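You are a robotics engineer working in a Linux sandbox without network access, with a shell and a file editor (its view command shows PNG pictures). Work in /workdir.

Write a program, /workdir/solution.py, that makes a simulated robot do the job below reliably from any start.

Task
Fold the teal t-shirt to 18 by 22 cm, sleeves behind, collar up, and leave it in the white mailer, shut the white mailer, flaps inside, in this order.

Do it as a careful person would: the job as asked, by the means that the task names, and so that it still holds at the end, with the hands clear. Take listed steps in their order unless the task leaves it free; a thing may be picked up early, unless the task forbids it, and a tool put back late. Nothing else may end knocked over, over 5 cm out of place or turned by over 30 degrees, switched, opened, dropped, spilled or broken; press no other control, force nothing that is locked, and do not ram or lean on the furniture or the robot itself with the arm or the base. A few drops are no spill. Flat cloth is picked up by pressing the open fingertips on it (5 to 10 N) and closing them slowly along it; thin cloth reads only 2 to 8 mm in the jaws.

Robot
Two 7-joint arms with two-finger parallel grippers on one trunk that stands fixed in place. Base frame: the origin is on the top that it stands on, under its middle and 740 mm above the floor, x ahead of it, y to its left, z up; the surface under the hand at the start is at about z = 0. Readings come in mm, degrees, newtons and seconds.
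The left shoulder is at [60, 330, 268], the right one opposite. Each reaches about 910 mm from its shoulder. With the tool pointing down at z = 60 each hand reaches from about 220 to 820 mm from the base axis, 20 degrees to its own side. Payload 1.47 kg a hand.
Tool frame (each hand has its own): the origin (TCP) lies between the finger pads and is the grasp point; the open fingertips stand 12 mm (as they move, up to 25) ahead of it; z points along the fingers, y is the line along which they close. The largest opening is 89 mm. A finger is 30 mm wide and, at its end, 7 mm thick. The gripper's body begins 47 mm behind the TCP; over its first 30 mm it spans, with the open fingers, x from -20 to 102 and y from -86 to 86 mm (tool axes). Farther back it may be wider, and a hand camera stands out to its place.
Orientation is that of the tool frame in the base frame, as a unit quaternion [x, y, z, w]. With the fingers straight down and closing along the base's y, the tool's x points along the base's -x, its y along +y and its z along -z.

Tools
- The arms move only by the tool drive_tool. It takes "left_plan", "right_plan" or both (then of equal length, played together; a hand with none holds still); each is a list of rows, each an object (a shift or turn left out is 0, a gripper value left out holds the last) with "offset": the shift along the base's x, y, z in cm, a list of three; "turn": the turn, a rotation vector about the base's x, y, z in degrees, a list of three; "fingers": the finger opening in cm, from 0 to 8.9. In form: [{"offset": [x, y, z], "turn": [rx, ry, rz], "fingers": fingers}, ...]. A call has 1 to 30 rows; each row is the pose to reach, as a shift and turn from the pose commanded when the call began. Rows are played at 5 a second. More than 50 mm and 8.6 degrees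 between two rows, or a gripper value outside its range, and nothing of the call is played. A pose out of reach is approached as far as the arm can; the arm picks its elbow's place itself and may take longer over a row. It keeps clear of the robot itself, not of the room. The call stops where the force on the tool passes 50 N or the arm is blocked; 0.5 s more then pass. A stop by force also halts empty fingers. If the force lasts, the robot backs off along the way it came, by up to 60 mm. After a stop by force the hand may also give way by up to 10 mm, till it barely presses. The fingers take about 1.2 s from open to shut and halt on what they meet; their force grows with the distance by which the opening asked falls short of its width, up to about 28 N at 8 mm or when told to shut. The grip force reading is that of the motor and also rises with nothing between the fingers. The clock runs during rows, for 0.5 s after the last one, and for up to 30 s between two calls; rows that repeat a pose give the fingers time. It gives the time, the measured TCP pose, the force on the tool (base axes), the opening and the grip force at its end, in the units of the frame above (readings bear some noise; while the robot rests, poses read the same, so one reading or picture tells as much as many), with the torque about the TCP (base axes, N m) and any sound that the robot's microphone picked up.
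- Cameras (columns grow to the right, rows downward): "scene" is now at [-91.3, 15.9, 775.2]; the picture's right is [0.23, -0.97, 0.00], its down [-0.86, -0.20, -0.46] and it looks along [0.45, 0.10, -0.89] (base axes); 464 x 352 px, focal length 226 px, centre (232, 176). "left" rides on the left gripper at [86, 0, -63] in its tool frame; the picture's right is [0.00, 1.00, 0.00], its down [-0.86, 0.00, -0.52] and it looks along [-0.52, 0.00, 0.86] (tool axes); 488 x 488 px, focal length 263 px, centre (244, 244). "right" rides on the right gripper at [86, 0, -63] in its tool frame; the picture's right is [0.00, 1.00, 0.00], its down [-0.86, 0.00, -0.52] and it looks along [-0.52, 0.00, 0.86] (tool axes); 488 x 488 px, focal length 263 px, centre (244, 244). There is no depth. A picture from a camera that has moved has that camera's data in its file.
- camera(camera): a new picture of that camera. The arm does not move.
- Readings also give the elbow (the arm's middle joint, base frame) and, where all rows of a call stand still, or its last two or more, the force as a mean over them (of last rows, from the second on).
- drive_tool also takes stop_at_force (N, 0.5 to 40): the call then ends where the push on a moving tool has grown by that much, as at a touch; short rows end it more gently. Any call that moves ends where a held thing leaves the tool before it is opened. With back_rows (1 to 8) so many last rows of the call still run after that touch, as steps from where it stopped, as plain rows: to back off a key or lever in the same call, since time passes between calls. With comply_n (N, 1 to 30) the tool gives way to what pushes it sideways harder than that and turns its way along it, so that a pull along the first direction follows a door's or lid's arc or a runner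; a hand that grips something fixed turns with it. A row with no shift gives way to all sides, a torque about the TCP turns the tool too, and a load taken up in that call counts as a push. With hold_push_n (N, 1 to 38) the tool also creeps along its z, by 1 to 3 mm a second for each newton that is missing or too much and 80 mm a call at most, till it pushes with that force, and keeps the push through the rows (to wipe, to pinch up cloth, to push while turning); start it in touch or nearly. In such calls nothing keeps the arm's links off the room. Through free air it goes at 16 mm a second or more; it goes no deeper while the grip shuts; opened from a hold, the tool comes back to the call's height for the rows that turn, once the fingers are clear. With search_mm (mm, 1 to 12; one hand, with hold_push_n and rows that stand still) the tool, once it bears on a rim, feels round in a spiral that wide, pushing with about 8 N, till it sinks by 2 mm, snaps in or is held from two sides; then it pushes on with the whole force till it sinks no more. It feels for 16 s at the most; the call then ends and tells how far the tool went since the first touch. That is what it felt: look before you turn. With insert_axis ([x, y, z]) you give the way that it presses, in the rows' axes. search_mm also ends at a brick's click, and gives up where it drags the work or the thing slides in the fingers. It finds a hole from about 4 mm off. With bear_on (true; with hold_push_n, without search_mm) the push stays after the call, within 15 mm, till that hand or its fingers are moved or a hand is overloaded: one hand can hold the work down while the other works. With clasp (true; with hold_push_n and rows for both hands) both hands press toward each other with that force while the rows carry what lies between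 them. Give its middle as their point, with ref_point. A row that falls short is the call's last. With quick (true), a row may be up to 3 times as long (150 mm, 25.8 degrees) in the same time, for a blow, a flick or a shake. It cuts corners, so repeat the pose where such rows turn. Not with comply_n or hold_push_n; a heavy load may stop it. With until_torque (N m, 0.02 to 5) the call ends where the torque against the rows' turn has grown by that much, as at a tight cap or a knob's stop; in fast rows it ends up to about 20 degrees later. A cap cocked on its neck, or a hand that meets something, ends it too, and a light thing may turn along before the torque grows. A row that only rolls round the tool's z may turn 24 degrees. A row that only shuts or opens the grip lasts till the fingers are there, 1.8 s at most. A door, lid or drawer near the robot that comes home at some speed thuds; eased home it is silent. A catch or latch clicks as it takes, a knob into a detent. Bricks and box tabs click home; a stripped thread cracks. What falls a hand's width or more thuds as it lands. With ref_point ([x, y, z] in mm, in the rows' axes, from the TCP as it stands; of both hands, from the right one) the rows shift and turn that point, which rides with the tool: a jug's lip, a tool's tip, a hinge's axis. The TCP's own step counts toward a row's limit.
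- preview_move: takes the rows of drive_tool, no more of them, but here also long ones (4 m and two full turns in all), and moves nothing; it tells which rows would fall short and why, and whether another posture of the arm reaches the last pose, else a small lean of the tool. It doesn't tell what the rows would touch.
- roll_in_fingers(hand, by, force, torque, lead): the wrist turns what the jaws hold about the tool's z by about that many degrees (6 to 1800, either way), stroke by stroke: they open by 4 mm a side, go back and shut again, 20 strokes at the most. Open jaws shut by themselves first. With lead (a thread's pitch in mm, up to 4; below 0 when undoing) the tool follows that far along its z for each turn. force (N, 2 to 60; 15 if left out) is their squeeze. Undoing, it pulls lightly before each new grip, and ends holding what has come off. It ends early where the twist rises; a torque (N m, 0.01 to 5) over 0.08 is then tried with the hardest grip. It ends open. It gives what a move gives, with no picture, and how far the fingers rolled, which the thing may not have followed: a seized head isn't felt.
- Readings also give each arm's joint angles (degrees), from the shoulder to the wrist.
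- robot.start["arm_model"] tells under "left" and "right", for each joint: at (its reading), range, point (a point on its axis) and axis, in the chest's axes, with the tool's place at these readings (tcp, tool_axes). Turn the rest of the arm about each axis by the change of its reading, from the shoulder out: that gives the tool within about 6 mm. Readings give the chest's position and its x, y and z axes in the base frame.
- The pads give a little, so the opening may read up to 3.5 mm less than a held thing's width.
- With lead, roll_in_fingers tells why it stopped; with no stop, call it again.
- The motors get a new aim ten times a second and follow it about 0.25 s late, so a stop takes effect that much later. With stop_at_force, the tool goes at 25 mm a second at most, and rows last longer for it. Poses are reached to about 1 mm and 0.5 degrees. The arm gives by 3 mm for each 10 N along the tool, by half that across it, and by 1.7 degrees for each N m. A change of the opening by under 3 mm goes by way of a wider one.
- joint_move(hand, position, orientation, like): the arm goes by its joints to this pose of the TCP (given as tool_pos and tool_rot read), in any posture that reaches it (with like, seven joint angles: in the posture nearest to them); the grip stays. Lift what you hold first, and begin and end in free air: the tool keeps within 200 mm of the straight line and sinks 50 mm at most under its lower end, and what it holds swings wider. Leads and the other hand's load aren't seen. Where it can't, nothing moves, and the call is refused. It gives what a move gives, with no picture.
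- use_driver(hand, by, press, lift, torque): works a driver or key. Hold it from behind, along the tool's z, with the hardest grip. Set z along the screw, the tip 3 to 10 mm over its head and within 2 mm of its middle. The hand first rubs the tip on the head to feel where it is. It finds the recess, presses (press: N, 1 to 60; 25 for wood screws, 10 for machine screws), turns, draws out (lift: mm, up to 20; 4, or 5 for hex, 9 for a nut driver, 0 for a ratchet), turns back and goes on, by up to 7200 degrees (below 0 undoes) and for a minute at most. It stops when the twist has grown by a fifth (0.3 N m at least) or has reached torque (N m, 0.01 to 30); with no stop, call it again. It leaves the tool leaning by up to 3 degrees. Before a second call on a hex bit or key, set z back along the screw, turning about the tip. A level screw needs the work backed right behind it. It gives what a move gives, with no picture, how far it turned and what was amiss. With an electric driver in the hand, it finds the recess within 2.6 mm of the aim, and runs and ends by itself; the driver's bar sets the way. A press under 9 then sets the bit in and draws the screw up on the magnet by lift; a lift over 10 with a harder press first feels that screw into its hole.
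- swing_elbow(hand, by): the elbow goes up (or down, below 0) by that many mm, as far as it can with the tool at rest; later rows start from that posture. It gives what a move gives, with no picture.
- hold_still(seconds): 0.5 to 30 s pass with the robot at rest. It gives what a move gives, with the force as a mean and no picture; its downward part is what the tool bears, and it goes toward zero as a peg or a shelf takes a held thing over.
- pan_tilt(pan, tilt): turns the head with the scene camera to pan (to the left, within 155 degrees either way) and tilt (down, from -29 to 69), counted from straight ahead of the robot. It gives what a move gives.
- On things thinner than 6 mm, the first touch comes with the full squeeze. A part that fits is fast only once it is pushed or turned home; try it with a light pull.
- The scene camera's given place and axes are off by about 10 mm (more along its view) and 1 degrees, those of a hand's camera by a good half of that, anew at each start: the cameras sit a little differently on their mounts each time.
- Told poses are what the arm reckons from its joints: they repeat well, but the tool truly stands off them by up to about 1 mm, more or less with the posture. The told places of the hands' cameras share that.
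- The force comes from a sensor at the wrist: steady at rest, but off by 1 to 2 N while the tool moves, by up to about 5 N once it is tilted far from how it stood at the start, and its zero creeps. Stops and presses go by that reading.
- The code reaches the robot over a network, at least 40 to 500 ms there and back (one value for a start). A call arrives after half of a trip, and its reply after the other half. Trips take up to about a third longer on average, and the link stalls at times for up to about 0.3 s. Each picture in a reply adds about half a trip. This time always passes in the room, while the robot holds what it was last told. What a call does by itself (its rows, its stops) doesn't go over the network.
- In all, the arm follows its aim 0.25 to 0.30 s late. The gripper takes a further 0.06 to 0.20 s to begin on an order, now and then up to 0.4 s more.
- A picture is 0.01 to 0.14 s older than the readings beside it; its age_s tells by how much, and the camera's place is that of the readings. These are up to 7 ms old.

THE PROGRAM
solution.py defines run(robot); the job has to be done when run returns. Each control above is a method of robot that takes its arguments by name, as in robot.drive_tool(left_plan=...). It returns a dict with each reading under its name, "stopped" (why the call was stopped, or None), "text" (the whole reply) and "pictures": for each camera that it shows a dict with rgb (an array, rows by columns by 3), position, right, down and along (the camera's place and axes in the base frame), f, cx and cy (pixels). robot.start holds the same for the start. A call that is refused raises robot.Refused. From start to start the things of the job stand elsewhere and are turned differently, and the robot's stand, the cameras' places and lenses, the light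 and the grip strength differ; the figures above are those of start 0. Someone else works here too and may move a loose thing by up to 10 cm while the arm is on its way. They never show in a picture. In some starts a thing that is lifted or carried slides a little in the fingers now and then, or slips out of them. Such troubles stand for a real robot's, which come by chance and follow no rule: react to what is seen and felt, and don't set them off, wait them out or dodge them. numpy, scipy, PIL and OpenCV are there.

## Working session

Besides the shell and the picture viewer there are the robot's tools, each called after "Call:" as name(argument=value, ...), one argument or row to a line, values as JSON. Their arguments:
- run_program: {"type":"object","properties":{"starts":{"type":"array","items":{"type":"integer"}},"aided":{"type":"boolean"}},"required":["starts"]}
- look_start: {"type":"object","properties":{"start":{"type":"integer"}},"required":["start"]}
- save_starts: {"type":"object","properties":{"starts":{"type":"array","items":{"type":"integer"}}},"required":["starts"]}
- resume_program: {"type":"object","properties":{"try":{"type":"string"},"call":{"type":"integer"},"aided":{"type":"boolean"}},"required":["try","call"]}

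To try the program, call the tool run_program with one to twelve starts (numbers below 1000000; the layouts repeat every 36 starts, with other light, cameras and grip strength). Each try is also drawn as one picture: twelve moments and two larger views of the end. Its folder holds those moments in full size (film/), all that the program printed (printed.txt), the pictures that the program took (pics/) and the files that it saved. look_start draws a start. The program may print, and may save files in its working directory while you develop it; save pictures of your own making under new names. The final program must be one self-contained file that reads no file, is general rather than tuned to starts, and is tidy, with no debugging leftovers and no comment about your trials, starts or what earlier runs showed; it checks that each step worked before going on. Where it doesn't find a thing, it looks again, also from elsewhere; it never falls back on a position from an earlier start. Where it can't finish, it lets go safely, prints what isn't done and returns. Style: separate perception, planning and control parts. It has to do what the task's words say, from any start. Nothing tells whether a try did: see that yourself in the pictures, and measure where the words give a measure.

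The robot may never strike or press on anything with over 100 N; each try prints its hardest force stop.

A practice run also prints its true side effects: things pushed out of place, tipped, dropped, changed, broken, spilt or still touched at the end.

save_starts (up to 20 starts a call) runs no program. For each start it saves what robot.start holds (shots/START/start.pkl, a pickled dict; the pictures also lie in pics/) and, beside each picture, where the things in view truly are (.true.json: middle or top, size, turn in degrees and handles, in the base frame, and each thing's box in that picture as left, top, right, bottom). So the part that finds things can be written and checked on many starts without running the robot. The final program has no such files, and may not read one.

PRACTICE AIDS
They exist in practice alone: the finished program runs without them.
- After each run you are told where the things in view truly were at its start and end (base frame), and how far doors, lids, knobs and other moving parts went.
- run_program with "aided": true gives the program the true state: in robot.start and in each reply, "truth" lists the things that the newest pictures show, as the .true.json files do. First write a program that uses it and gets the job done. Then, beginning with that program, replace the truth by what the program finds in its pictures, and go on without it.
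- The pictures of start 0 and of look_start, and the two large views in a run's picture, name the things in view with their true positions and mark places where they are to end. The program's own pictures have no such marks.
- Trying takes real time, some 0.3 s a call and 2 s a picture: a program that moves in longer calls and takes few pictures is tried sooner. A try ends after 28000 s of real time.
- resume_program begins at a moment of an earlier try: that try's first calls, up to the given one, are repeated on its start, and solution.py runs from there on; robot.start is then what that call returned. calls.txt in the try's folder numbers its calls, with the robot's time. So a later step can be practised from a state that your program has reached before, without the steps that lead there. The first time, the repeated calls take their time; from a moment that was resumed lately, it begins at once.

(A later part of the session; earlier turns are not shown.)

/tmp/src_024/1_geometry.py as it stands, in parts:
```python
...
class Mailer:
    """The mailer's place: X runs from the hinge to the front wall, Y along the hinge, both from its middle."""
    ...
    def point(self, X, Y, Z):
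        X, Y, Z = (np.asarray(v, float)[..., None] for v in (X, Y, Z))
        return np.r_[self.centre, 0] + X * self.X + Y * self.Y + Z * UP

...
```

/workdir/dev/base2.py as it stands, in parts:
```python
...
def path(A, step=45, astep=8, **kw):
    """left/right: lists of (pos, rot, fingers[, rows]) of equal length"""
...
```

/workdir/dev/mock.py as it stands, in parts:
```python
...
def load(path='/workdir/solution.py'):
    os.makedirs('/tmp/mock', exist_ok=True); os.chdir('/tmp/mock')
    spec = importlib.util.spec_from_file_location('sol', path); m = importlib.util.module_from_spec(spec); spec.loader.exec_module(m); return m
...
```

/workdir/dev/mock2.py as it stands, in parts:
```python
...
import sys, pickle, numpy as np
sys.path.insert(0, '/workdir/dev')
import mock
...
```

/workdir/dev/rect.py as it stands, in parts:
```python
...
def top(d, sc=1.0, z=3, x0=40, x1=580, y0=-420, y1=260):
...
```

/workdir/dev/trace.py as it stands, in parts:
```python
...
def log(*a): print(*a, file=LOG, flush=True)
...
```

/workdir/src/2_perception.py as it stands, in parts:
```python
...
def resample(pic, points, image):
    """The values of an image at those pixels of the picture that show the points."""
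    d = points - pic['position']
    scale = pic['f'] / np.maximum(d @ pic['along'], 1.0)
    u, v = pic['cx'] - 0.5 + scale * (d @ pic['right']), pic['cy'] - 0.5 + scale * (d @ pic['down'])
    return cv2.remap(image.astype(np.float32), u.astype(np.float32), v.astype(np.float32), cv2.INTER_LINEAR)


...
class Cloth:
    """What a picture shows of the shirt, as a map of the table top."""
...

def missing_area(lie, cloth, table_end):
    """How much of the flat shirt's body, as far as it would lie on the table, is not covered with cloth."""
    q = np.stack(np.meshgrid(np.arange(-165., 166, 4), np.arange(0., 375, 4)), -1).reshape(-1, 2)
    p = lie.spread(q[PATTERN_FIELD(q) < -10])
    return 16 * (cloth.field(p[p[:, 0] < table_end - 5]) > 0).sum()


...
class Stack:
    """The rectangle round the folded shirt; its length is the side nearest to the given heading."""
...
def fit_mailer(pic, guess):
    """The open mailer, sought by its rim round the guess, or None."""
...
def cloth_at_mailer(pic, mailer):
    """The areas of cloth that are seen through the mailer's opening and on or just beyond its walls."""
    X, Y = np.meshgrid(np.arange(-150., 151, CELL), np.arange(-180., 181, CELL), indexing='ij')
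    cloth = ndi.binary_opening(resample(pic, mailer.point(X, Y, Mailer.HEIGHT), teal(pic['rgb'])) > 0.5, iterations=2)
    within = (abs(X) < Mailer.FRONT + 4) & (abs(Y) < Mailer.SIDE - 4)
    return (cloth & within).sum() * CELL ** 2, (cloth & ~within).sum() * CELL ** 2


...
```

Call:
run_program(
  starts=[39,41,38,36,123456,777777,314159,500010],
  aided=true,
)

```text
start 39: the program crashed; ended at 754 s after 271 calls; force stops 0; side effects: return tee is still touched; picture: runs/025_start39/film.png
truly, at the start (base frame, mm): white mailer inside top [361.0, 335.0, 3.0], turned 91.0 degrees; teal t-shirt middle [178.0, -54.0, 26.0], its own corners (two of the hem, then the upper outer ends) [[160.0, -46.0, 1.0], [194.0, -105.0, 1.0], [216.0, -141.0, 5.0], [112.0, 19.0, 1.0]], the middle of its top edge [178.0, -169.0, 1.0], 24% lying open; white mailer middle [365.0, 335.0, 2.0], turned 91.0 degrees; white mailer right wall top middle [364.0, 475.0, 60.0], turned to 89.6 degrees (shut 90.0, open 0.0); white mailer tuck flap middle [249.0, 334.0, 310.0], turned to -0.0 degrees (shut 90.0, open 0.0); white mailer right outer wall middle [364.0, 478.0, 31.0], turned to 89.5 degrees (shut 90.0, open 0.0); white mailer lid middle [250.0, 334.0, 172.0], turned to -0.4 degrees (shut 90.0, open 0.0); white mailer front wall middle [479.0, 336.0, 30.0], turned to 90.0 degrees (shut 90.0, open 0.0); white mailer back wall middle [251.0, 334.0, 31.0], turned to 90.0 degrees (shut 90.0, open 0.0); pencil tin middle [345.0, 710.0, 8.0], turned 86.0 degrees; white mailer left wall top middle [366.0, 195.0, 60.0], turned to 89.6 degrees (shut 90.0, open 0.0); white mailer left lid wing middle [252.0, 180.0, 180.0], turned to -0.0 degrees (shut 90.0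, open 0.0); white mailer left inner wall middle [366.0, 199.0, 31.0], turned to 89.7 degrees (shut 90.0, open 0.0); cable box middle [265.0, 710.0, 9.0], turned 90.0 degrees; white mailer left outer wall middle [366.0, 191.0, 31.0], turned to 89.5 degrees (shut 90.0, open 0.0); card pack middle [180.0, 710.0, 9.0], turned 93.0 degrees
truly, at the end (base frame, mm): white mailer inside top [361.0, 448.0, 3.0], turned 85.0 degrees; teal t-shirt middle [325.0, -18.0, 8.0], its own corners (two of the hem, then the upper outer ends) [[115.0, -35.0, 37.0], [113.0, 34.0, 10.0], [420.0, -73.0, 20.0], [445.0, -1.0, 32.0]], the middle of its top edge [513.0, -22.0, -12.0], 46% lying open; white mailer middle [365.0, 448.0, 2.0], turned 85.0 degrees; white mailer left outer wall middle [353.0, 305.0, 31.0], turned to 89.5 degrees (shut 90.0, open 0.0); white mailer left wall top middle [353.0, 308.0, 60.0], turned to 89.6 degrees (shut 90.0, open 0.0); white mailer left inner wall middle [354.0, 312.0, 31.0], turned to 89.7 degrees (shut 90.0, open 0.0); white mailer left lid wing middle [237.0, 304.0, 180.0], turned to -0.0 degrees (shut 90.0, open 0.0); white mailer front wall middle [479.0, 439.0, 30.0], turned to 89.8 degrees (shut 90.0, open 0.0)
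truly, parts that move: white mailer right wall top turns from 90 (shut) to 0 (open) degrees: 89.6 at the start, 89.6 to 89.6 on the way, 89.6 at the end; white mailer tuck flap turns from 90 (shut) to 0 (open) degrees: -0 at the start, -0 to -0 on the way, -0 at the end; white mailer right outer wall turns from 90 (shut) to 0 (open) degrees: 89.5 at the start, 89.5 to 89.5 on the way, 89.5 at the end; white mailer lid turns from 90 (shut) to 0 (open) degrees: -0.4 at the start, -0.7 to -0.3 on the way, -0.6 at the end; white mailer front wall turns from 90 (shut) to 0 (open) degrees: 90 at the start, 89.8 to 90 on the way, 89.8 at the end; white mailer back wall turns from 90 (shut) to 0 (open) degrees: 90 at the start, 89.9 to 90 on the way, 89.9 at the end; white mailer left wall top turns from 90 (shut) to 0 (open) degrees: 89.6 at the start, 89.6 to 89.6 on the way, 89.6 at the end; white mailer left lid wing turns from 90 (shut) to 0 (open) degrees: -0 at the start, -0 to -0 on the way, -0 at the end
Folding anew, as the shirt measures 225 by 209 mm
Traceback (most recent call last):
  File "solution.py", line 1441, in run
    job.fold_and_pack()
    ~~~~~~~~~~~~~~~~~^^
  File "solution.py", line 1322, in fold_and_pack
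    self.fold(tolerance)
    ~~~~~~~~~^^^^^^^^^^^
  File "solution.py", line 1255, in fold
    cloth = self.fold_side(lie, cloth, -1, True)
  File "solution.py", line 1244, in fold_side
    self.arms.let_go(25 * way)
    ~~~~~~~~~~~~~~~~^^^^^^^^^^
  File "solution.py", line 1005, in let_go
    self.move(**{hand: [(None, None, PINCH), (end, None, None, 2), (end + 45 * (UP - self.pose[hand][1].apply(UP)),)]
    ~~~~~~~~~^^^^^^^^^^^^^^^^^^^^^^^^^^^^^^^^^^^^^^^^^^^^^^^^^^^^^^^^^^^^^^^^^^^^^^^^^^^^^^^^^^^^^^^^^^^^^^^^^^^^^^^^
  File "solution.py", line 1509, in _capped
    if time.time() - T0 > CAP[0]: raise RuntimeError('development time cap')
                                  ^^^^^^^^^^^^^^^^^^^^^^^^^^^^^^^^^^^^^^^^^^
RuntimeError: development time cap

start 41: the program ran to its end; ended at 429 s after 162 calls; force stops 0; side effects: none; picture: runs/025_start41/film.png
truly, at the start (base frame, mm): white mailer inside top [316.0, 330.0, 3.0], turned 90.0 degrees; teal t-shirt middle [178.0, -104.0, 26.0], its own corners (two of the hem, then the upper outer ends) [[160.0, -96.0, 1.0], [194.0, -155.0, 1.0], [216.0, -191.0, 5.0], [112.0, -31.0, 1.0]], the middle of its top edge [178.0, -219.0, 1.0], 24% lying open; white mailer middle [320.0, 330.0, 2.0], turned 90.0 degrees; white mailer right wall top middle [320.0, 470.0, 60.0], turned to 89.6 degrees (shut 90.0, open 0.0); white mailer right outer wall middle [320.0, 474.0, 31.0], turned to 89.5 degrees (shut 90.0, open 0.0); white mailer left wall top middle [320.0, 190.0, 60.0], turned to 89.6 degrees (shut 90.0, open 0.0); white mailer tuck flap middle [206.0, 330.0, 310.0], turned to 0.0 degrees (shut 90.0, open 0.0); white mailer lid middle [206.0, 330.0, 172.0], turned to -0.0 degrees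 (shut 90.0, open 0.0); white mailer left outer wall middle [320.0, 186.0, 31.0], turned to 89.5 degrees (shut 90.0, open 0.0); white mailer left inner wall middle [320.0, 194.0, 31.0], turned to 89.7 degrees (shut 90.0, open 0.0); white mailer left lid wing middle [206.0, 176.0, 180.0], turned to -0.0 degrees (shut 90.0, open 0.0); white mailer front wall middle [434.0, 330.0, 30.0], turned to 90.0 degrees (shut 90.0, open 0.0); pencil tin middle [345.0, 660.0, 8.0], turned 86.0 degrees; cable box middle [265.0, 660.0, 9.0], turned 90.0 degrees; white mailer back wall middle [206.0, 330.0, 31.0], turned to 90.0 degrees (shut 90.0, open 0.0)
truly, at the end (base frame, mm): white mailer left wall top middle [356.0, 205.0, 60.0], turned to 90.1 degrees (shut 90.0, open 0.0); white mailer left outer wall middle [356.0, 202.0, 31.0], turned to 89.5 degrees (shut 90.0, open 0.0); white mailer left lid wing middle [363.0, 213.0, 34.0], turned to 88.6 degrees (shut 90.0, open 0.0); white mailer left inner wall middle [356.0, 209.0, 31.0], turned to 89.6 degrees (shut 90.0, open 0.0); white mailer lid middle [352.0, 345.0, 57.0], turned to 90.4 degrees (shut 90.0, open 0.0); white mailer tuck flap middle [457.0, 348.0, 29.0], turned to 103.3 degrees (shut 90.0, open 0.0); white mailer front wall middle [466.0, 349.0, 30.0], turned to 89.4 degrees (shut 90.0, open 0.0); white mailer back wall middle [239.0, 342.0, 31.0], turned to 91.1 degrees (shut 90.0, open 0.0); white mailer right wall top middle [348.0, 485.0, 60.0], turned to 89.6 degrees (shut 90.0, open 0.0); white mailer right lid wing middle [355.0, 477.0, 34.0], turned to 90.4 degrees (shut 90.0, open 0.0); white mailer right inner wall middle [348.0, 482.0, 31.0], turned to 89.7 degrees (shut 90.0, open 0.0); white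 mailer right outer wall middle [348.0, 489.0, 31.0], turned to 89.5 degrees (shut 90.0, open 0.0)
truly, parts that move: white mailer right wall top turns from 90 (shut) to 0 (open) degrees: 89.6 at the start, 89.6 to 89.6 on the way, 89.6 at the end; white mailer right outer wall turns from 90 (shut) to 0 (open) degrees: 89.5 at the start, 89.5 to 89.5 on the way, 89.5 at the end; white mailer left wall top turns from 90 (shut) to 0 (open) degrees: 89.6 at the start, 89.6 to 90.1 on the way, 90.1 at the end; white mailer tuck flap turns from 90 (shut) to 0 (open) degrees: 0 at the start, 0 to 172 on the way, 103.3 at the end; white mailer lid turns from 90 (shut) to 0 (open) degrees: -0 at the start, -0.7 to 90.4 on the way, 90.4 at the end; white mailer left outer wall turns from 90 (shut) to 0 (open) degrees: 89.5 at the start, 89.5 to 89.6 on the way, 89.5 at the end; white mailer left inner wall turns from 90 (shut) to 0 (open) degrees: 89.7 at the start, 89.6 to 89.7 on the way, 89.6 at the end; white mailer left lid wing turns from 90 (shut) to 0 (open) degrees: -0 at the start, -0.8 to 95 on the way, 88.6 at the end
The shirt lies folded in the shut mailer.

start 38: the program ran to its end; ended at 356 s after 133 calls; force stops 0; side effects: none; picture: runs/025_start38/film.png
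truly, at the start (base frame, mm): white mailer inside top [352.0, 318.0, 3.0], turned 85.0 degrees; teal t-shirt middle [178.0, -54.0, 26.0], its own corners (two of the hem, then the upper outer ends) [[160.0, -46.0, 1.0], [194.0, -105.0, 1.0], [216.0, -141.0, 5.0], [112.0, 19.0, 1.0]], the middle of its top edge [178.0, -169.0, 1.0], 24% lying open; white mailer middle [356.0, 318.0, 2.0], turned 85.0 degrees; white mailer right lid wing middle [257.0, 482.0, 180.0], turned to -0.0 degrees (shut 90.0, open 0.0); white mailer tuck flap middle [242.0, 329.0, 310.0], turned to 0.0 degrees (shut 90.0, open 0.0); white mailer right wall top middle [369.0, 458.0, 60.0], turned to 89.6 degrees (shut 90.0, open 0.0); white mailer lid middle [242.0, 329.0, 172.0], turned to -0.0 degrees (shut 90.0, open 0.0); white mailer right outer wall middle [369.0, 461.0, 31.0], turned to 89.5 degrees (shut 90.0, open 0.0); white mailer front wall middle [470.0, 307.0, 30.0], turned to 90.0 degrees (shut 90.0, open 0.0); white mailer back wall middle [242.0, 329.0, 31.0], turned to 90.0 degrees (shut 90.0, open 0.0); pencil tin middle [345.0, 710.0, 8.0], turned 86.0 degrees; white mailer left lid wing middle [228.0, 175.0, 180.0], turned to -0.0 degrees (shut 90.0, open 0.0); cable box middle [265.0, 710.0, 9.0], turned 90.0 degrees; white mailer left wall top middle [343.0, 178.0, 60.0], turned to 89.6 degrees (shut 90.0, open 0.0); white mailer left inner wall middle [343.0, 182.0, 31.0], turned to 89.7 degrees (shut 90.0, open 0.0); white mailer left outer wall middle [343.0, 175.0, 31.0], turned to 89.5 degrees (shut 90.0, open 0.0)
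truly, at the end (base frame, mm): white mailer left wall top middle [358.0, 189.0, 60.0], turned to 90.4 degrees (shut 90.0, open 0.0); white mailer left outer wall middle [358.0, 186.0, 31.0], turned to 89.6 degrees (shut 90.0, open 0.0); white mailer left lid wing middle [365.0, 197.0, 35.0], turned to 87.9 degrees (shut 90.0, open 0.0); white mailer left inner wall middle [358.0, 192.0, 31.0], turned to 89.8 degrees (shut 90.0, open 0.0); white mailer lid middle [353.0, 329.0, 57.0], turned to 90.0 degrees (shut 90.0, open 0.0); white mailer tuck flap middle [459.0, 333.0, 30.0], turned to 102.4 degrees (shut 90.0, open 0.0); white mailer front wall middle [468.0, 333.0, 30.0], turned to 89.5 degrees (shut 90.0, open 0.0); white mailer back wall middle [240.0, 325.0, 31.0], turned to 91.1 degrees (shut 90.0, open 0.0); white mailer right wall top middle [349.0, 469.0, 60.0], turned to 89.6 degrees (shut 90.0, open 0.0); white mailer right lid wing middle [356.0, 461.0, 35.0], turned to 90.5 degrees (shut 90.0, open 0.0); white mailer right inner wall middle [349.0, 465.0, 31.0], turned to 89.7 degrees (shut 90.0, open 0.0); white mailer right outer wall middle [349.0, 473.0, 31.0], turned to 89.5 degrees (shut 90.0, open 0.0)
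truly, parts that move: white mailer right lid wing turns from 90 (shut) to 0 (open) degrees: -0 at the start, -0 to 172 on the way, 90.5 at the end; white mailer tuck flap turns from 90 (shut) to 0 (open) degrees: 0 at the start, 0 to 172 on the way, 102.4 at the end; white mailer right wall top turns from 90 (shut) to 0 (open) degrees: 89.6 at the start, 89.6 to 89.6 on the way, 89.6 at the end; white mailer lid turns from 90 (shut) to 0 (open) degrees: -0 at the start, -0.7 to 90.3 on the way, 90 at the end; white mailer right outer wall turns from 90 (shut) to 0 (open) degrees: 89.5 at the start, 89.5 to 89.5 on the way, 89.5 at the end; white mailer front wall turns from 90 (shut) to 0 (open) degrees: 90 at the start, 89.5 to 90 on the way, 89.5 at the end; white mailer back wall turns from 90 (shut) to 0 (open) degrees: 90 at the start, 89.9 to 91.1 on the way, 91.1 at the end; white mailer left lid wing turns from 90 (shut) to 0 (open) degrees: -0 at the start, -0.6 to 96.2 on the way, 87.9 at the end
The shirt lies folded in the shut mailer.

start 36: the program ran to its end; ended at 428 s after 152 calls; force stops 0; side effects: none; picture: runs/025_start36/film.png
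truly, at the start (base frame, mm): white mailer inside top [284.0, 312.0, 3.0], turned 81.0 degrees; teal t-shirt middle [178.0, -54.0, 26.0], its own corners (two of the hem, then the upper outer ends) [[160.0, -46.0, 1.0], [194.0, -105.0, 1.0], [216.0, -141.0, 5.0], [112.0, 19.0, 1.0]], the middle of its top edge [178.0, -169.0, 1.0], 24% lying open; white mailer middle [288.0, 311.0, 2.0], turned 81.0 degrees; white mailer right lid wing middle [201.0, 482.0, 180.0], turned to -0.0 degrees (shut 90.0, open 0.0); white mailer tuck flap middle [176.0, 330.0, 310.0], turned to 0.0 degrees (shut 90.0, open 0.0); white mailer right wall top middle [311.0, 449.0, 60.0], turned to 89.6 degrees (shut 90.0, open 0.0); white mailer right outer wall middle [312.0, 453.0, 31.0], turned to 89.5 degrees (shut 90.0, open 0.0); white mailer right inner wall middle [310.0, 445.0, 31.0], turned to 89.7 degrees (shut 90.0, open 0.0); white mailer lid middle [176.0, 330.0, 172.0], turned to -0.0 degrees (shut 90.0, open 0.0); white mailer left wall top middle [265.0, 173.0, 60.0], turned to 89.6 degrees (shut 90.0, open 0.0); white mailer left outer wall middle [265.0, 169.0, 31.0], turned to 89.5 degrees (shut 90.0, open 0.0); white mailer left lid wing middle [150.0, 178.0, 180.0], turned to -0.0 degrees (shut 90.0, open 0.0); white mailer front wall middle [401.0, 292.0, 30.0], turned to 90.0 degrees (shut 90.0, open 0.0); pencil tin middle [345.0, 710.0, 8.0], turned 86.0 degrees; cable box middle [265.0, 710.0, 9.0], turned 90.0 degrees; white mailer back wall middle [176.0, 330.0, 31.0], turned to 90.0 degrees (shut 90.0, open 0.0)
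truly, at the end (base frame, mm): white mailer left wall top middle [356.0, 198.0, 60.0], turned to 89.7 degrees (shut 90.0, open 0.0); white mailer left outer wall middle [356.0, 194.0, 31.0], turned to 89.5 degrees (shut 90.0, open 0.0); white mailer left lid wing middle [363.0, 206.0, 34.0], turned to 88.9 degrees (shut 90.0, open 0.0); white mailer left inner wall middle [356.0, 201.0, 31.0], turned to 89.6 degrees (shut 90.0, open 0.0); white mailer lid middle [354.0, 338.0, 57.0], turned to 90.4 degrees (shut 90.0, open 0.0); white mailer tuck flap middle [460.0, 339.0, 29.0], turned to 103.3 degrees (shut 90.0, open 0.0); white mailer front wall middle [469.0, 339.0, 30.0], turned to 89.4 degrees (shut 90.0, open 0.0); white mailer back wall middle [241.0, 336.0, 31.0], turned to 91.1 degrees (shut 90.0, open 0.0); white mailer right wall top middle [353.0, 478.0, 60.0], turned to 89.6 degrees (shut 90.0, open 0.0); white mailer right lid wing middle [360.0, 470.0, 34.0], turned to 90.9 degrees (shut 90.0, open 0.0); white mailer right inner wall middle [353.0, 474.0, 31.0], turned to 89.7 degrees (shut 90.0, open 0.0); white mailer right outer wall middle [353.0, 481.0, 31.0], turned to 89.5 degrees (shut 90.0, open 0.0)
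truly, parts that move: white mailer right lid wing turns from 90 (shut) to 0 (open) degrees: -0 at the start, -0.3 to 172 on the way, 90.9 at the end; white mailer tuck flap turns from 90 (shut) to 0 (open) degrees: 0 at the start, 0 to 172 on the way, 103.3 at the end; white mailer right wall top turns from 90 (shut) to 0 (open) degrees: 89.6 at the start, 89.6 to 89.6 on the way, 89.6 at the end; white mailer right outer wall turns from 90 (shut) to 0 (open) degrees: 89.5 at the start, 89.5 to 89.5 on the way, 89.5 at the end; white mailer right inner wall turns from 90 (shut) to 0 (open) degrees: 89.7 at the start, 89.7 to 89.7 on the way, 89.7 at the end; white mailer lid turns from 90 (shut) to 0 (open) degrees: -0 at the start, -0.6 to 90.4 on the way, 90.4 at the end; white mailer left wall top turns from 90 (shut) to 0 (open) degrees: 89.6 at the start, 89.6 to 89.7 on the way, 89.7 at the end; white mailer left outer wall turns from 90 (shut) to 0 (open) degrees: 89.5 at the start, 89.5 to 89.5 on the way, 89.5 at the end
The shirt lies folded in the shut mailer.

start 123456: the program ran to its end; ended at 400 s after 151 calls; force stops 0; side effects: none; picture: runs/025_start123456/film.png
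truly, at the start (base frame, mm): white mailer inside top [316.0, 380.0, 3.0], turned 90.0 degrees; teal t-shirt middle [178.0, -54.0, 26.0], its own corners (two of the hem, then the upper outer ends) [[160.0, -46.0, 1.0], [194.0, -105.0, 1.0], [216.0, -141.0, 5.0], [112.0, 19.0, 1.0]], the middle of its top edge [178.0, -169.0, 1.0], 24% lying open; white mailer middle [320.0, 380.0, 2.0], turned 90.0 degrees; white mailer right wall top middle [320.0, 520.0, 60.0], turned to 89.6 degrees (shut 90.0, open 0.0); white mailer right inner wall middle [320.0, 516.0, 31.0], turned to 89.7 degrees (shut 90.0, open 0.0); white mailer right outer wall middle [320.0, 523.0, 31.0], turned to 89.5 degrees (shut 90.0, open 0.0); white mailer tuck flap middle [206.0, 380.0, 310.0], turned to 0.0 degrees (shut 90.0, open 0.0); white mailer lid middle [206.0, 380.0, 172.0], turned to -0.0 degrees (shut 90.0, open 0.0); white mailer front wall middle [434.0, 380.0, 30.0], turned to 90.0 degrees (shut 90.0, open 0.0); white mailer left lid wing middle [206.0, 226.0, 180.0], turned to -0.0 degrees (shut 90.0, open 0.0); white mailer left wall top middle [320.0, 240.0, 60.0], turned to 89.6 degrees (shut 90.0, open 0.0); white mailer left front ear middle [381.0, 240.0, 29.0], turned to 89.8 degrees (shut 90.0, open 0.0); pencil tin middle [345.0, 710.0, 8.0], turned 86.0 degrees; white mailer left outer wall middle [320.0, 236.0, 31.0], turned to 89.5 degrees (shut 90.0, open 0.0); white mailer back wall middle [206.0, 380.0, 31.0], turned to 90.0 degrees (shut 90.0, open 0.0); white mailer left inner wall middle [320.0, 244.0, 31.0], turned to 89.7 degrees (shut 90.0, open 0.0)
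truly, at the end (base frame, mm): white mailer left wall top middle [356.0, 194.0, 60.0], turned to 90.2 degrees (shut 90.0, open 0.0); white mailer left lid wing middle [364.0, 202.0, 37.0], turned to 88.2 degrees (shut 90.0, open 0.0); white mailer left outer wall middle [357.0, 191.0, 31.0], turned to 89.6 degrees (shut 90.0, open 0.0); white mailer left inner wall middle [356.0, 197.0, 31.0], turned to 89.8 degrees (shut 90.0, open 0.0); white mailer lid middle [352.0, 334.0, 59.0], turned to 89.0 degrees (shut 90.0, open 0.0); white mailer tuck flap middle [458.0, 337.0, 34.0], turned to 103.2 degrees (shut 90.0, open 0.0); white mailer front wall middle [466.0, 338.0, 30.0], turned to 89.5 degrees (shut 90.0, open 0.0); white mailer back wall middle [239.0, 330.0, 31.0], turned to 91.1 degrees (shut 90.0, open 0.0); white mailer right wall top middle [348.0, 474.0, 60.0], turned to 89.6 degrees (shut 90.0, open 0.0); white mailer right lid wing middle [355.0, 466.0, 37.0], turned to 89.6 degrees (shut 90.0, open 0.0); white mailer right inner wall middle [348.0, 470.0, 31.0], turned to 89.7 degrees (shut 90.0, open 0.0); white mailer right outer wall middle [348.0, 477.0, 31.0], turned to 89.5 degrees (shut 90.0, open 0.0)
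truly, parts that move: white mailer right wall top turns from 90 (shut) to 0 (open) degrees: 89.6 at the start, 89.5 to 89.6 on the way, 89.6 at the end; white mailer right inner wall turns from 90 (shut) to 0 (open) degrees: 89.7 at the start, 89.7 to 89.7 on the way, 89.7 at the end; white mailer right outer wall turns from 90 (shut) to 0 (open) degrees: 89.5 at the start, 89.5 to 89.5 on the way, 89.5 at the end; white mailer tuck flap turns from 90 (shut) to 0 (open) degrees: 0 at the start, 0 to 172 on the way, 103.2 at the end; white mailer lid turns from 90 (shut) to 0 (open) degrees: -0 at the start, -0.6 to 89.9 on the way, 89 at the end; white mailer front wall turns from 90 (shut) to 0 (open) degrees: 90 at the start, 89.5 to 90 on the way, 89.5 at the end; white mailer left lid wing turns from 90 (shut) to 0 (open) degrees: -0 at the start, -0.8 to 99.5 on the way, 88.2 at the end; white mailer left wall top turns from 90 (shut) to 0 (open) degrees: 89.6 at the start, 89.6 to 90.2 on the way, 90.2 at the end
The shirt lies folded in the shut mailer.

start 777777: the program ran to its end; ended at 539 s after 179 calls; force stops 0; side effects: none; picture: runs/025_start777777/film.png
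truly, at the start (base frame, mm): white mailer inside top [316.0, 380.0, 3.0], turned 90.0 degrees; teal t-shirt middle [178.0, -54.0, 26.0], its own corners (two of the hem, then the upper outer ends) [[160.0, -46.0, 1.0], [194.0, -105.0, 1.0], [216.0, -141.0, 5.0], [112.0, 19.0, 1.0]], the middle of its top edge [178.0, -169.0, 1.0], 24% lying open; white mailer middle [320.0, 380.0, 2.0], turned 90.0 degrees; white mailer tuck flap middle [206.0, 380.0, 310.0], turned to 0.0 degrees (shut 90.0, open 0.0); white mailer right wall top middle [320.0, 520.0, 60.0], turned to 89.6 degrees (shut 90.0, open 0.0); white mailer lid middle [206.0, 380.0, 172.0], turned to -0.0 degrees (shut 90.0, open 0.0); white mailer right inner wall middle [320.0, 516.0, 31.0], turned to 89.7 degrees (shut 90.0, open 0.0); white mailer right outer wall middle [320.0, 523.0, 31.0], turned to 89.5 degrees (shut 90.0, open 0.0); white mailer front wall middle [434.0, 380.0, 30.0], turned to 90.0 degrees (shut 90.0, open 0.0); white mailer left lid wing middle [206.0, 226.0, 180.0], turned to -0.0 degrees (shut 90.0, open 0.0); white mailer left wall top middle [320.0, 240.0, 60.0], turned to 89.6 degrees (shut 90.0, open 0.0); white mailer left outer wall middle [320.0, 236.0, 31.0], turned to 89.5 degrees (shut 90.0, open 0.0); pencil tin middle [345.0, 710.0, 8.0], turned 86.0 degrees; white mailer left inner wall middle [320.0, 244.0, 31.0], turned to 89.7 degrees (shut 90.0, open 0.0); white mailer back wall middle [206.0, 380.0, 31.0], turned to 90.0 degrees (shut 90.0, open 0.0); cable box middle [265.0, 710.0, 9.0], turned 90.0 degrees
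truly, at the end (base frame, mm): white mailer left wall top middle [356.0, 182.0, 60.0], turned to 90.3 degrees (shut 90.0, open 0.0); white mailer left outer wall middle [356.0, 178.0, 31.0], turned to 89.6 degrees (shut 90.0, open 0.0); white mailer left lid wing middle [362.0, 189.0, 34.0], turned to 88.4 degrees (shut 90.0, open 0.0); white mailer left inner wall middle [355.0, 185.0, 31.0], turned to 89.5 degrees (shut 90.0, open 0.0); white mailer lid middle [353.0, 322.0, 57.0], turned to 90.4 degrees (shut 90.0, open 0.0); white mailer tuck flap middle [458.0, 323.0, 29.0], turned to 103.3 degrees (shut 90.0, open 0.0); white mailer front wall middle [468.0, 324.0, 30.0], turned to 89.3 degrees (shut 90.0, open 0.0); white mailer back wall middle [240.0, 320.0, 31.0], turned to 91.1 degrees (shut 90.0, open 0.0); white mailer right wall top middle [351.0, 462.0, 60.0], turned to 89.6 degrees (shut 90.0, open 0.0); white mailer right lid wing middle [358.0, 453.0, 34.0], turned to 91.3 degrees (shut 90.0, open 0.0); white mailer right inner wall middle [351.0, 458.0, 31.0], turned to 89.7 degrees (shut 90.0, open 0.0); white mailer right outer wall middle [351.0, 465.0, 31.0], turned to 89.5 degrees (shut 90.0, open 0.0)
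truly, parts that move: white mailer tuck flap turns from 90 (shut) to 0 (open) degrees: 0 at the start, 0 to 172 on the way, 103.3 at the end; white mailer right wall top turns from 90 (shut) to 0 (open) degrees: 89.6 at the start, 89.6 to 89.6 on the way, 89.6 at the end; white mailer lid turns from 90 (shut) to 0 (open) degrees: -0 at the start, -0.7 to 90.5 on the way, 90.4 at the end; white mailer right inner wall turns from 90 (shut) to 0 (open) degrees: 89.7 at the start, 89.7 to 89.7 on the way, 89.7 at the end; white mailer right outer wall turns from 90 (shut) to 0 (open) degrees: 89.5 at the start, 89.5 to 89.5 on the way, 89.5 at the end; white mailer front wall turns from 90 (shut) to 0 (open) degrees: 90 at the start, 89.3 to 90 on the way, 89.3 at the end; white mailer left lid wing turns from 90 (shut) to 0 (open) degrees: -0 at the start, -0.8 to 95.3 on the way, 88.4 at the end; white mailer left wall top turns from 90 (shut) to 0 (open) degrees: 89.6 at the start, 89.6 to 90.3 on the way, 90.3 at the end
The shirt lies folded in the shut mailer.

start 314159: the program ran to its end; ended at 344 s after 133 calls; force stops 0; side effects: none; picture: runs/025_start314159/film.png
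truly, at the start (base frame, mm): white mailer inside top [316.0, 380.0, 3.0], turned 90.0 degrees; teal t-shirt middle [178.0, -54.0, 26.0], its own corners (two of the hem, then the upper outer ends) [[160.0, -46.0, 1.0], [194.0, -105.0, 1.0], [216.0, -141.0, 5.0], [112.0, 19.0, 1.0]], the middle of its top edge [178.0, -169.0, 1.0], 24% lying open; white mailer middle [320.0, 380.0, 2.0], turned 90.0 degrees; white mailer tuck flap middle [206.0, 380.0, 310.0], turned to 0.0 degrees (shut 90.0, open 0.0); white mailer lid middle [206.0, 380.0, 172.0], turned to -0.0 degrees (shut 90.0, open 0.0); white mailer right wall top middle [320.0, 520.0, 60.0], turned to 89.6 degrees (shut 90.0, open 0.0); white mailer right inner wall middle [320.0, 516.0, 31.0], turned to 89.7 degrees (shut 90.0, open 0.0); white mailer right outer wall middle [320.0, 523.0, 31.0], turned to 89.5 degrees (shut 90.0, open 0.0); white mailer front wall middle [434.0, 380.0, 30.0], turned to 90.0 degrees (shut 90.0, open 0.0); white mailer back wall middle [206.0, 380.0, 31.0], turned to 90.0 degrees (shut 90.0, open 0.0); white mailer left lid wing middle [206.0, 226.0, 180.0], turned to -0.0 degrees (shut 90.0, open 0.0); pencil tin middle [345.0, 710.0, 8.0], turned 86.0 degrees; white mailer left wall top middle [320.0, 240.0, 60.0], turned to 89.6 degrees (shut 90.0, open 0.0); cable box middle [265.0, 710.0, 9.0], turned 90.0 degrees; white mailer left inner wall middle [320.0, 244.0, 31.0], turned to 89.7 degrees (shut 90.0, open 0.0); white mailer left outer wall middle [320.0, 236.0, 31.0], turned to 89.5 degrees (shut 90.0, open 0.0)
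truly, at the end (base frame, mm): white mailer left wall top middle [358.0, 196.0, 60.0], turned to 90.1 degrees (shut 90.0, open 0.0); white mailer left outer wall middle [358.0, 192.0, 31.0], turned to 89.6 degrees (shut 90.0, open 0.0); white mailer left lid wing middle [365.0, 204.0, 34.0], turned to 88.5 degrees (shut 90.0, open 0.0); white mailer left inner wall middle [358.0, 199.0, 31.0], turned to 89.5 degrees (shut 90.0, open 0.0); white mailer lid middle [354.0, 336.0, 57.0], turned to 90.4 degrees (shut 90.0, open 0.0); white mailer tuck flap middle [460.0, 339.0, 29.0], turned to 102.2 degrees (shut 90.0, open 0.0); white mailer front wall middle [469.0, 339.0, 30.0], turned to 89.4 degrees (shut 90.0, open 0.0); white mailer back wall middle [241.0, 333.0, 31.0], turned to 91.1 degrees (shut 90.0, open 0.0); white mailer right wall top middle [350.0, 476.0, 60.0], turned to 89.6 degrees (shut 90.0, open 0.0); white mailer right lid wing middle [358.0, 468.0, 34.0], turned to 89.7 degrees (shut 90.0, open 0.0); white mailer right inner wall middle [350.0, 472.0, 31.0], turned to 89.7 degrees (shut 90.0, open 0.0); white mailer right outer wall middle [350.0, 479.0, 31.0], turned to 89.5 degrees (shut 90.0, open 0.0)
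truly, parts that move: white mailer tuck flap turns from 90 (shut) to 0 (open) degrees: 0 at the start, 0 to 172 on the way, 102.2 at the end; white mailer lid turns from 90 (shut) to 0 (open) degrees: -0 at the start, -0.6 to 90.4 on the way, 90.4 at the end; white mailer right wall top turns from 90 (shut) to 0 (open) degrees: 89.6 at the start, 89.6 to 89.6 on the way, 89.6 at the end; white mailer right inner wall turns from 90 (shut) to 0 (open) degrees: 89.7 at the start, 89.7 to 89.7 on the way, 89.7 at the end; white mailer right outer wall turns from 90 (shut) to 0 (open) degrees: 89.5 at the start, 89.5 to 89.5 on the way, 89.5 at the end; white mailer front wall turns from 90 (shut) to 0 (open) degrees: 90 at the start, 89.4 to 90 on the way, 89.4 at the end; white mailer back wall turns from 90 (shut) to 0 (open) degrees: 90 at the start, 89.9 to 91.1 on the way, 91.1 at the end; white mailer left lid wing turns from 90 (shut) to 0 (open) degrees: -0 at the start, -0.6 to 96.1 on the way, 88.5 at the end
The shirt lies folded in the shut mailer.

start 500010: the program ran to its end; ended at 371 s after 132 calls; force stops 0; side effects: none; picture: runs/025_start500010/film.png
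truly, at the start (base frame, mm): white mailer inside top [316.0, 380.0, 3.0], turned 90.0 degrees; teal t-shirt middle [178.0, -54.0, 26.0], its own corners (two of the hem, then the upper outer ends) [[160.0, -46.0, 1.0], [194.0, -105.0, 1.0], [216.0, -141.0, 5.0], [112.0, 19.0, 1.0]], the middle of its top edge [178.0, -169.0, 1.0], 24% lying open; white mailer middle [320.0, 380.0, 2.0], turned 90.0 degrees; white mailer right wall top middle [320.0, 520.0, 60.0], turned to 89.6 degrees (shut 90.0, open 0.0); white mailer right lid wing middle [206.0, 534.0, 180.0], turned to -0.0 degrees (shut 90.0, open 0.0); white mailer tuck flap middle [206.0, 380.0, 310.0], turned to 0.0 degrees (shut 90.0, open 0.0); white mailer right inner wall middle [320.0, 516.0, 31.0], turned to 89.7 degrees (shut 90.0, open 0.0); white mailer right outer wall middle [320.0, 523.0, 31.0], turned to 89.5 degrees (shut 90.0, open 0.0); white mailer lid middle [206.0, 380.0, 172.0], turned to -0.0 degrees (shut 90.0, open 0.0); white mailer front wall middle [434.0, 380.0, 30.0], turned to 90.0 degrees (shut 90.0, open 0.0); white mailer back wall middle [206.0, 380.0, 31.0], turned to 90.0 degrees (shut 90.0, open 0.0); white mailer left wall top middle [320.0, 240.0, 60.0], turned to 89.6 degrees (shut 90.0, open 0.0); pencil tin middle [345.0, 710.0, 8.0], turned 86.0 degrees; white mailer left front ear middle [381.0, 240.0, 29.0], turned to 89.8 degrees (shut 90.0, open 0.0); white mailer left lid wing middle [206.0, 226.0, 180.0], turned to -0.0 degrees (shut 90.0, open 0.0); white mailer left inner wall middle [320.0, 244.0, 31.0], turned to 89.7 degrees (shut 90.0, open 0.0)
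truly, at the end (base frame, mm): white mailer left wall top middle [359.0, 197.0, 60.0], turned to 90.0 degrees (shut 90.0, open 0.0); white mailer left outer wall middle [359.0, 194.0, 31.0], turned to 89.5 degrees (shut 90.0, open 0.0); white mailer left lid wing middle [366.0, 205.0, 34.0], turned to 88.7 degrees (shut 90.0, open 0.0); white mailer left inner wall middle [359.0, 201.0, 31.0], turned to 89.6 degrees (shut 90.0, open 0.0); white mailer lid middle [355.0, 337.0, 57.0], turned to 90.4 degrees (shut 90.0, open 0.0); white mailer tuck flap middle [460.0, 340.0, 29.0], turned to 103.3 degrees (shut 90.0, open 0.0); white mailer front wall middle [469.0, 341.0, 30.0], turned to 89.4 degrees (shut 90.0, open 0.0); white mailer back wall middle [242.0, 334.0, 31.0], turned to 91.1 degrees (shut 90.0, open 0.0); white mailer right wall top middle [351.0, 477.0, 60.0], turned to 89.6 degrees (shut 90.0, open 0.0); white mailer right lid wing middle [358.0, 469.0, 34.0], turned to 90.5 degrees (shut 90.0, open 0.0); white mailer right inner wall middle [351.0, 474.0, 31.0], turned to 89.7 degrees (shut 90.0, open 0.0); white mailer right outer wall middle [351.0, 481.0, 31.0], turned to 89.5 degrees (shut 90.0, open 0.0)
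truly, parts that move: white mailer right wall top turns from 90 (shut) to 0 (open) degrees: 89.6 at the start, 89.6 to 89.6 on the way, 89.6 at the end; white mailer right lid wing turns from 90 (shut) to 0 (open) degrees: -0 at the start, -0.4 to 172 on the way, 90.5 at the end; white mailer tuck flap turns from 90 (shut) to 0 (open) degrees: 0 at the start, 0 to 172 on the way, 103.3 at the end; white mailer right inner wall turns from 90 (shut) to 0 (open) degrees: 89.7 at the start, 89.7 to 89.7 on the way, 89.7 at the end; white mailer right outer wall turns from 90 (shut) to 0 (open) degrees: 89.5 at the start, 89.5 to 89.5 on the way, 89.5 at the end; white mailer lid turns from 90 (shut) to 0 (open) degrees: -0 at the start, -0.6 to 90.4 on the way, 90.4 at the end; white mailer front wall turns from 90 (shut) to 0 (open) degrees: 90 at the start, 89.4 to 90 on the way, 89.4 at the end; white mailer back wall turns from 90 (shut) to 0 (open) degrees: 90 at the start, 89.9 to 91.1 on the way, 91.1 at the end
The shirt lies folded in the shut mailer.
```

```bash
cd /workdir; for s in 39 41 38 36 123456 777777 314159 500010; do d=runs/025_start$s; echo "== $s $(head -1 $d/log.txt) $(grep -o 'real[0-9]*' $d/log.txt | tail -1)"; grep "camera_error\|NEXT\|missing_area\|STACK\|SETBACK\|!!\|plan_half\|plan_turn\|shows_print False" $d/log.txt | sed 's/^ *= //; s/NEXT //; s/missing_area /m/' | cut -c1-100 | tr '\n' ';'; echo; done
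cat > dev/final.py <<'EOF'
"""last look into the mailer of each run, rectified: final.py out cols rundirs..."""
import sys,glob,json,pickle,numpy as np,cv2
sys.path.insert(0,'/workdir/dev')
from PIL import Image
ns={}; exec(open('/workdir/src/1_geometry.py').read()+open('/workdir/src/2_perception.py').read(),ns)
class m: pass
for k,v in ns.items():
    if not k.startswith('__'): setattr(m,k,staticmethod(v) if callable(v) and not isinstance(v,type) else v)
def pic(f):
    j=json.load(open(f[:-4]+'.json')); p={k:(np.array(v,float) if isinstance(v,list) else v) for k,v in j.items()}; p['rgb']=np.array(Image.open(f).convert('RGB')); return p
ims=[]
for run in sys.argv[3:]:
    got={}
    for f in sorted(glob.glob(run+'/pics/*_left.png'))[::-1]:
        p=pic(f)
        if abs(p['position'][2]-443)>25 or abs(p['along'][0])>.25: continue
        side=int(np.sign(p['along'][1]))
        if side in got: continue
        mm=m.fit_mailer(p,m.Mailer(355,325,0))
        if mm and m.cloth_at_mailer(p,mm)[0]>12000: got[side]=p,mm
        if len(got)==2: break
    if not got: print(run,'no view'); continue
    S=[m.Stack(m.Cloth(p,18),90) for p,mm in got.values()]; size=np.mean([s.size for s in S],0)
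    p,mm=got.get(1) or got[-1]
    X,Y=np.meshgrid(np.arange(150,-150,-.75),np.arange(170,-170,-.75),indexing='ij')
    im=np.ascontiguousarray(np.clip(255*(m.resample(p,mm.point(X,Y,18),p['rgb'])/255)**.7,0,255).astype(np.uint8))
    t='%s %.0f x %.0f h%.0f'%(run.split('/')[-1],*size,np.mean([s.heading for s in S])); print(t,[s.size.round().tolist() for s in S])
    cv2.putText(im,t,(3,16),0,.6,(255,0,0),1); ims.append(im)
n=int(sys.argv[2])
while len(ims)%n: ims.append(ims[0]*0)
cv2.imwrite(sys.argv[1],np.vstack([np.hstack(ims[i:i+n]) for i in range(0,len(ims),n)])[...,::-1])
EOF
cat runs/025_start41/pics/007_left.json; python3 dev/final.py pics/m.png 4 runs/025_start*
```

```text
== 39 WALL 21:35:09 real7001
tips;camera_error [6.5 0.  0. ];hem;m17536;hem;m6480;tips;tips;shoulders;tips;shoulders;hem;shows_print False;m11472;tips;shoulders;hem;shows_print False;m1136;plan_half_fold 100:80/84 140:83/85 220:84/82 300:85/83 360:77/78 end 438;plan_turn_over end 254 w 178;STACK 189,199 at 372,-9 h5 fill 0.88 True;STACK 189,200 at 373,-9 h6 fill 0.88 True;STACK 225,209 at 354,334 h93 fill 0.88 True;SETBACK the shirt measures 225 by 209 mm;tips;hem;m128;
== 41 WALL 21:35:08 real3969
tips;camera_error [-3.   4.5  0. ];tips;shoulders;hem;shows_print False;m2480;plan_half_fold 100:78/80 140:78/78 220:79/78 300:79/81 360:85/81 end 438;plan_turn_over end 240 w 170;STACK 176,203 at 379,2 h2 fill 0.92 True;STACK 177,203 at 379,3 h4 fill 0.92 True;STACK 188,211 at 339,341 h85 fill 0.91 True;
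== 38 WALL 21:35:09 real3153
tips;camera_error [2.5 5.  0. ];hem;m1008;plan_half_fold 100:80/84 140:81/82 220:82/78 300:81/81 360:78/83 end 436;plan_turn_over end 238 w 180;STACK 202,213 at 370,-7 h1 fill 0.88 True;STACK 202,212 at 370,-7 h0 fill 0.89 True;STACK 199,227 at 342,314 h89 fill 0.87 True;
== 36 WALL 21:35:45 real3908
tips;camera_error [-4.  1.  0.];hem;m640;shoulders;hem;m288;plan_half_fold 100:80/83 140:81/80 220:79/79 300:78/78 360:76/77 end 440;plan_turn_over end 244 w 158;STACK 167,217 at 367,-39 h-2 fill 0.93 True;STACK 167,217 at 367,-38 h-1 fill 0.93 True;STACK 173,236 at 346,327 h86 fill 0.92 True;
== 123456 WALL 21:35:45 real3701
tips;camera_error [-3. -6.  0.];hem;m2704;shoulders;hem;m432;plan_half_fold 100:80/82 140:82/80 220:80/80 300:79/79 360:76/72 end 441;plan_turn_over end 248 w 161;STACK 179,194 at 375,-11 h6 fill 0.90 True;STACK 179,194 at 375,-12 h6 fill 0.90 True;STACK 194,219 at 352,337 h97 fill 0.77 False;
== 777777 WALL 21:35:09 real4751
tips;camera_error [6. 4. 0.];tips;shoulders;tips;shoulders;hem;m1616;plan_half_fold 100:81/80 140:81/80 220:84/84 300:84/84 360:85/83 end 432;plan_turn_over end 241 w 171;STACK 180,220 at 359,-38 h-1 fill 0.93 True;STACK 180,221 at 359,-38 h-1 fill 0.93 True;STACK 181,234 at 355,309 h94 fill 0.93 True;
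== 314159 WALL 21:35:45 real3156
tips;camera_error [-5.5  3.   0. ];hem;m144;plan_half_fold 100:87/89 140:84/86 220:82/84 300:82/82 360:83/83 end 437;plan_turn_over end 236 w 168;STACK 180,218 at 365,-20 h0 fill 0.93 True;STACK 180,218 at 365,-20 h0 fill 0.93 True;STACK 183,231 at 343,337 h97 fill 0.94 True;
== 500010 WALL 21:35:44 real3435
tips;camera_error [ 8.5 -4.5  0. ];hem;m0;plan_half_fold 100:82/84 140:83/82 220:82/82 300:81/83 360:83/81 end 446;plan_turn_over end 236 w 168;STACK 174,230 at 365,-33 h4 fill 0.93 True;STACK 174,230 at 365,-33 h4 fill 0.93 True;STACK 172,238 at 346,337 h90 fill 0.92 True;
{"position": [525.5, 379.6, 463.0], "right": [-0.0014, -1.0, 0.0018], "down": [-0.8577, 0.002, 0.5142], "along": [-0.5142, -0.0008, -0.8577], "f": 262.6, "cx": 244.0, "cy": 244.0, "age_s": 0.039}025_start123456 194 x 214 h97 [[195.0, 211.0], [193.0, 217.0]]
025_start314159 183 x 224 h95 [[182.0, 217.0], [184.0, 231.0]]
025_start36 173 x 232 h86 [[172.0, 227.0], [173.0, 238.0]]
025_start38 202 x 217 h85 [[205.0, 208.0], [199.0, 226.0]]
025_start39 227 x 207 h92 [[229.0, 204.0], [225.0, 209.0]]
025_start41 186 x 211 h84 [[185.0, 212.0], [188.0, 210.0]]
025_start500010 170 x 230 h89 [[170.0, 222.0], [170.0, 238.0]]
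025_start777777 181 x 229 h93 [[182.0, 221.0], [181.0, 237.0]]
```

View /workdir/pics/m.png

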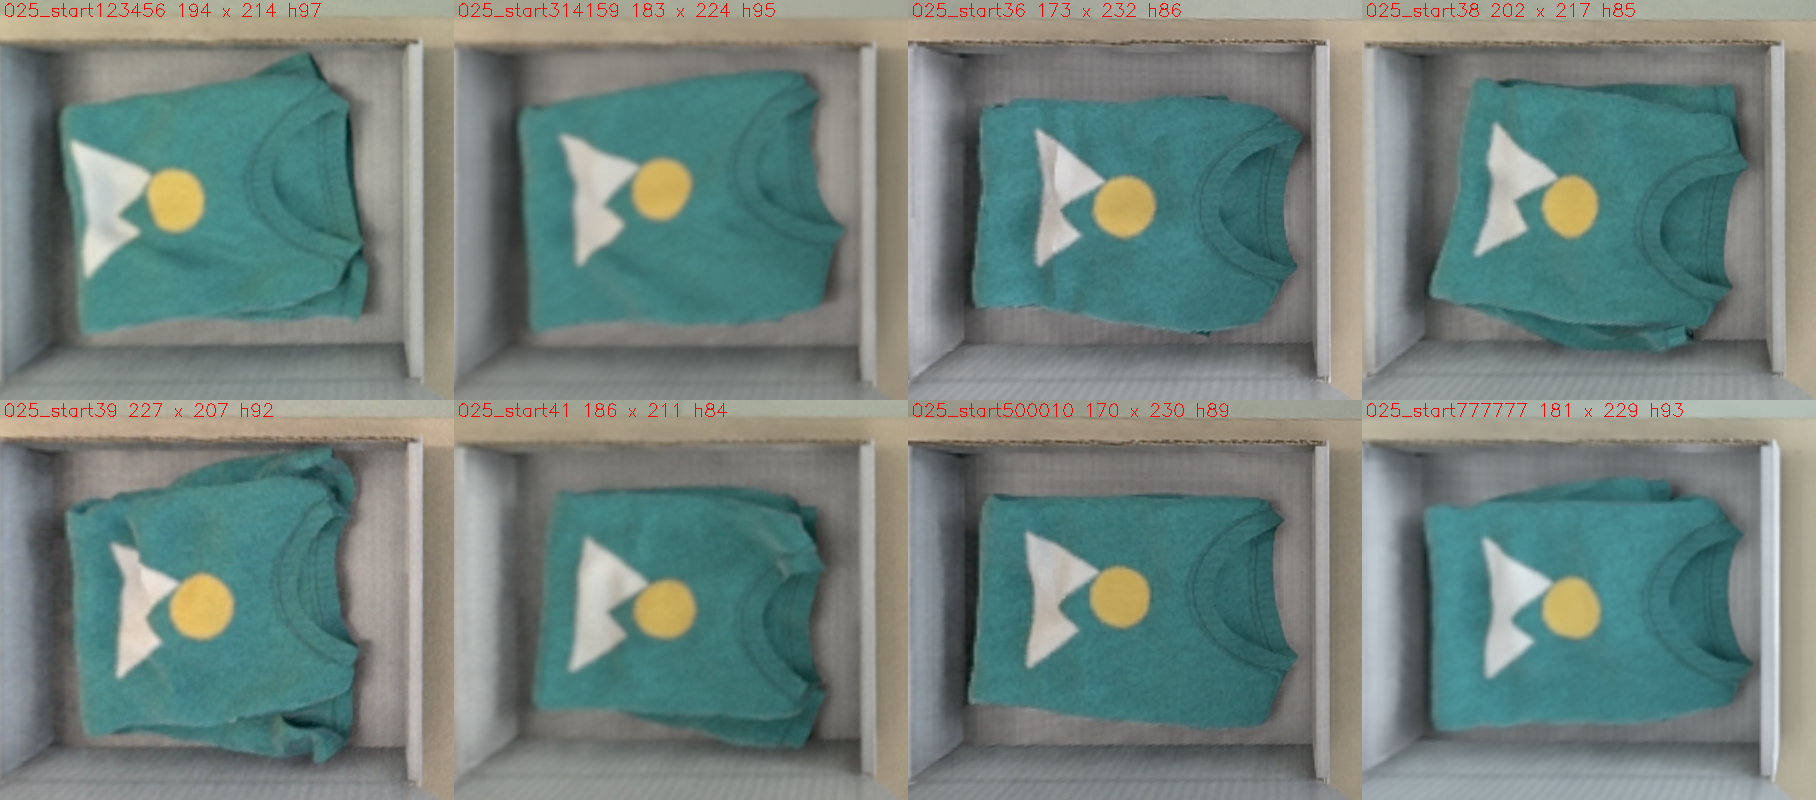

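```bash
cd /workdir && cat > dev/stages.py <<'EOF'
"""flat, side1, strip, half, stack of the first fold in each run: stages.py out scale rundirs"""
import sys,re,glob,pickle,numpy as np,cv2
sys.path.insert(0,'/workdir/dev')
from rect import top
rows=[]; sc=float(sys.argv[2])
for run in sys.argv[3:]:
    last=None; ids=[]
    for l in open(run+'/log.txt'):
        g=re.match(r'PIC (\d+) right survey',l)
        if g: last=int(g.group(1))
        if re.search('= (plan_|STACK)',l) and last not in ids: ids.append(last)
    ims=[]
    for k,i in enumerate(ids[:5]):
        d=pickle.load(open(glob.glob('%s/p%02d_*'%(run,i))[0],'rb')); w=(250,250,130,130,130)[k]
        im=top(d,sc,z=8,x0=70,x1=560,y0=-20-w,y1=-20+w); cv2.putText(im,run.split('start')[-1]+' p%d'%i,(3,12),0,.42,(255,0,0),1); ims.append(im)
    rows.append(np.hstack(ims))
if len(rows)%2: rows.append(rows[0]*0)
cv2.imwrite(sys.argv[1],np.vstack([np.hstack(rows[i:i+2]) for i in range(0,len(rows),2)])[...,::-1])
EOF
python3 dev/stages.py pics/m.png 0.55 runs/025_start{39,38,123456,41,36,777777,314159,500010}
```

```text
(no output)
```

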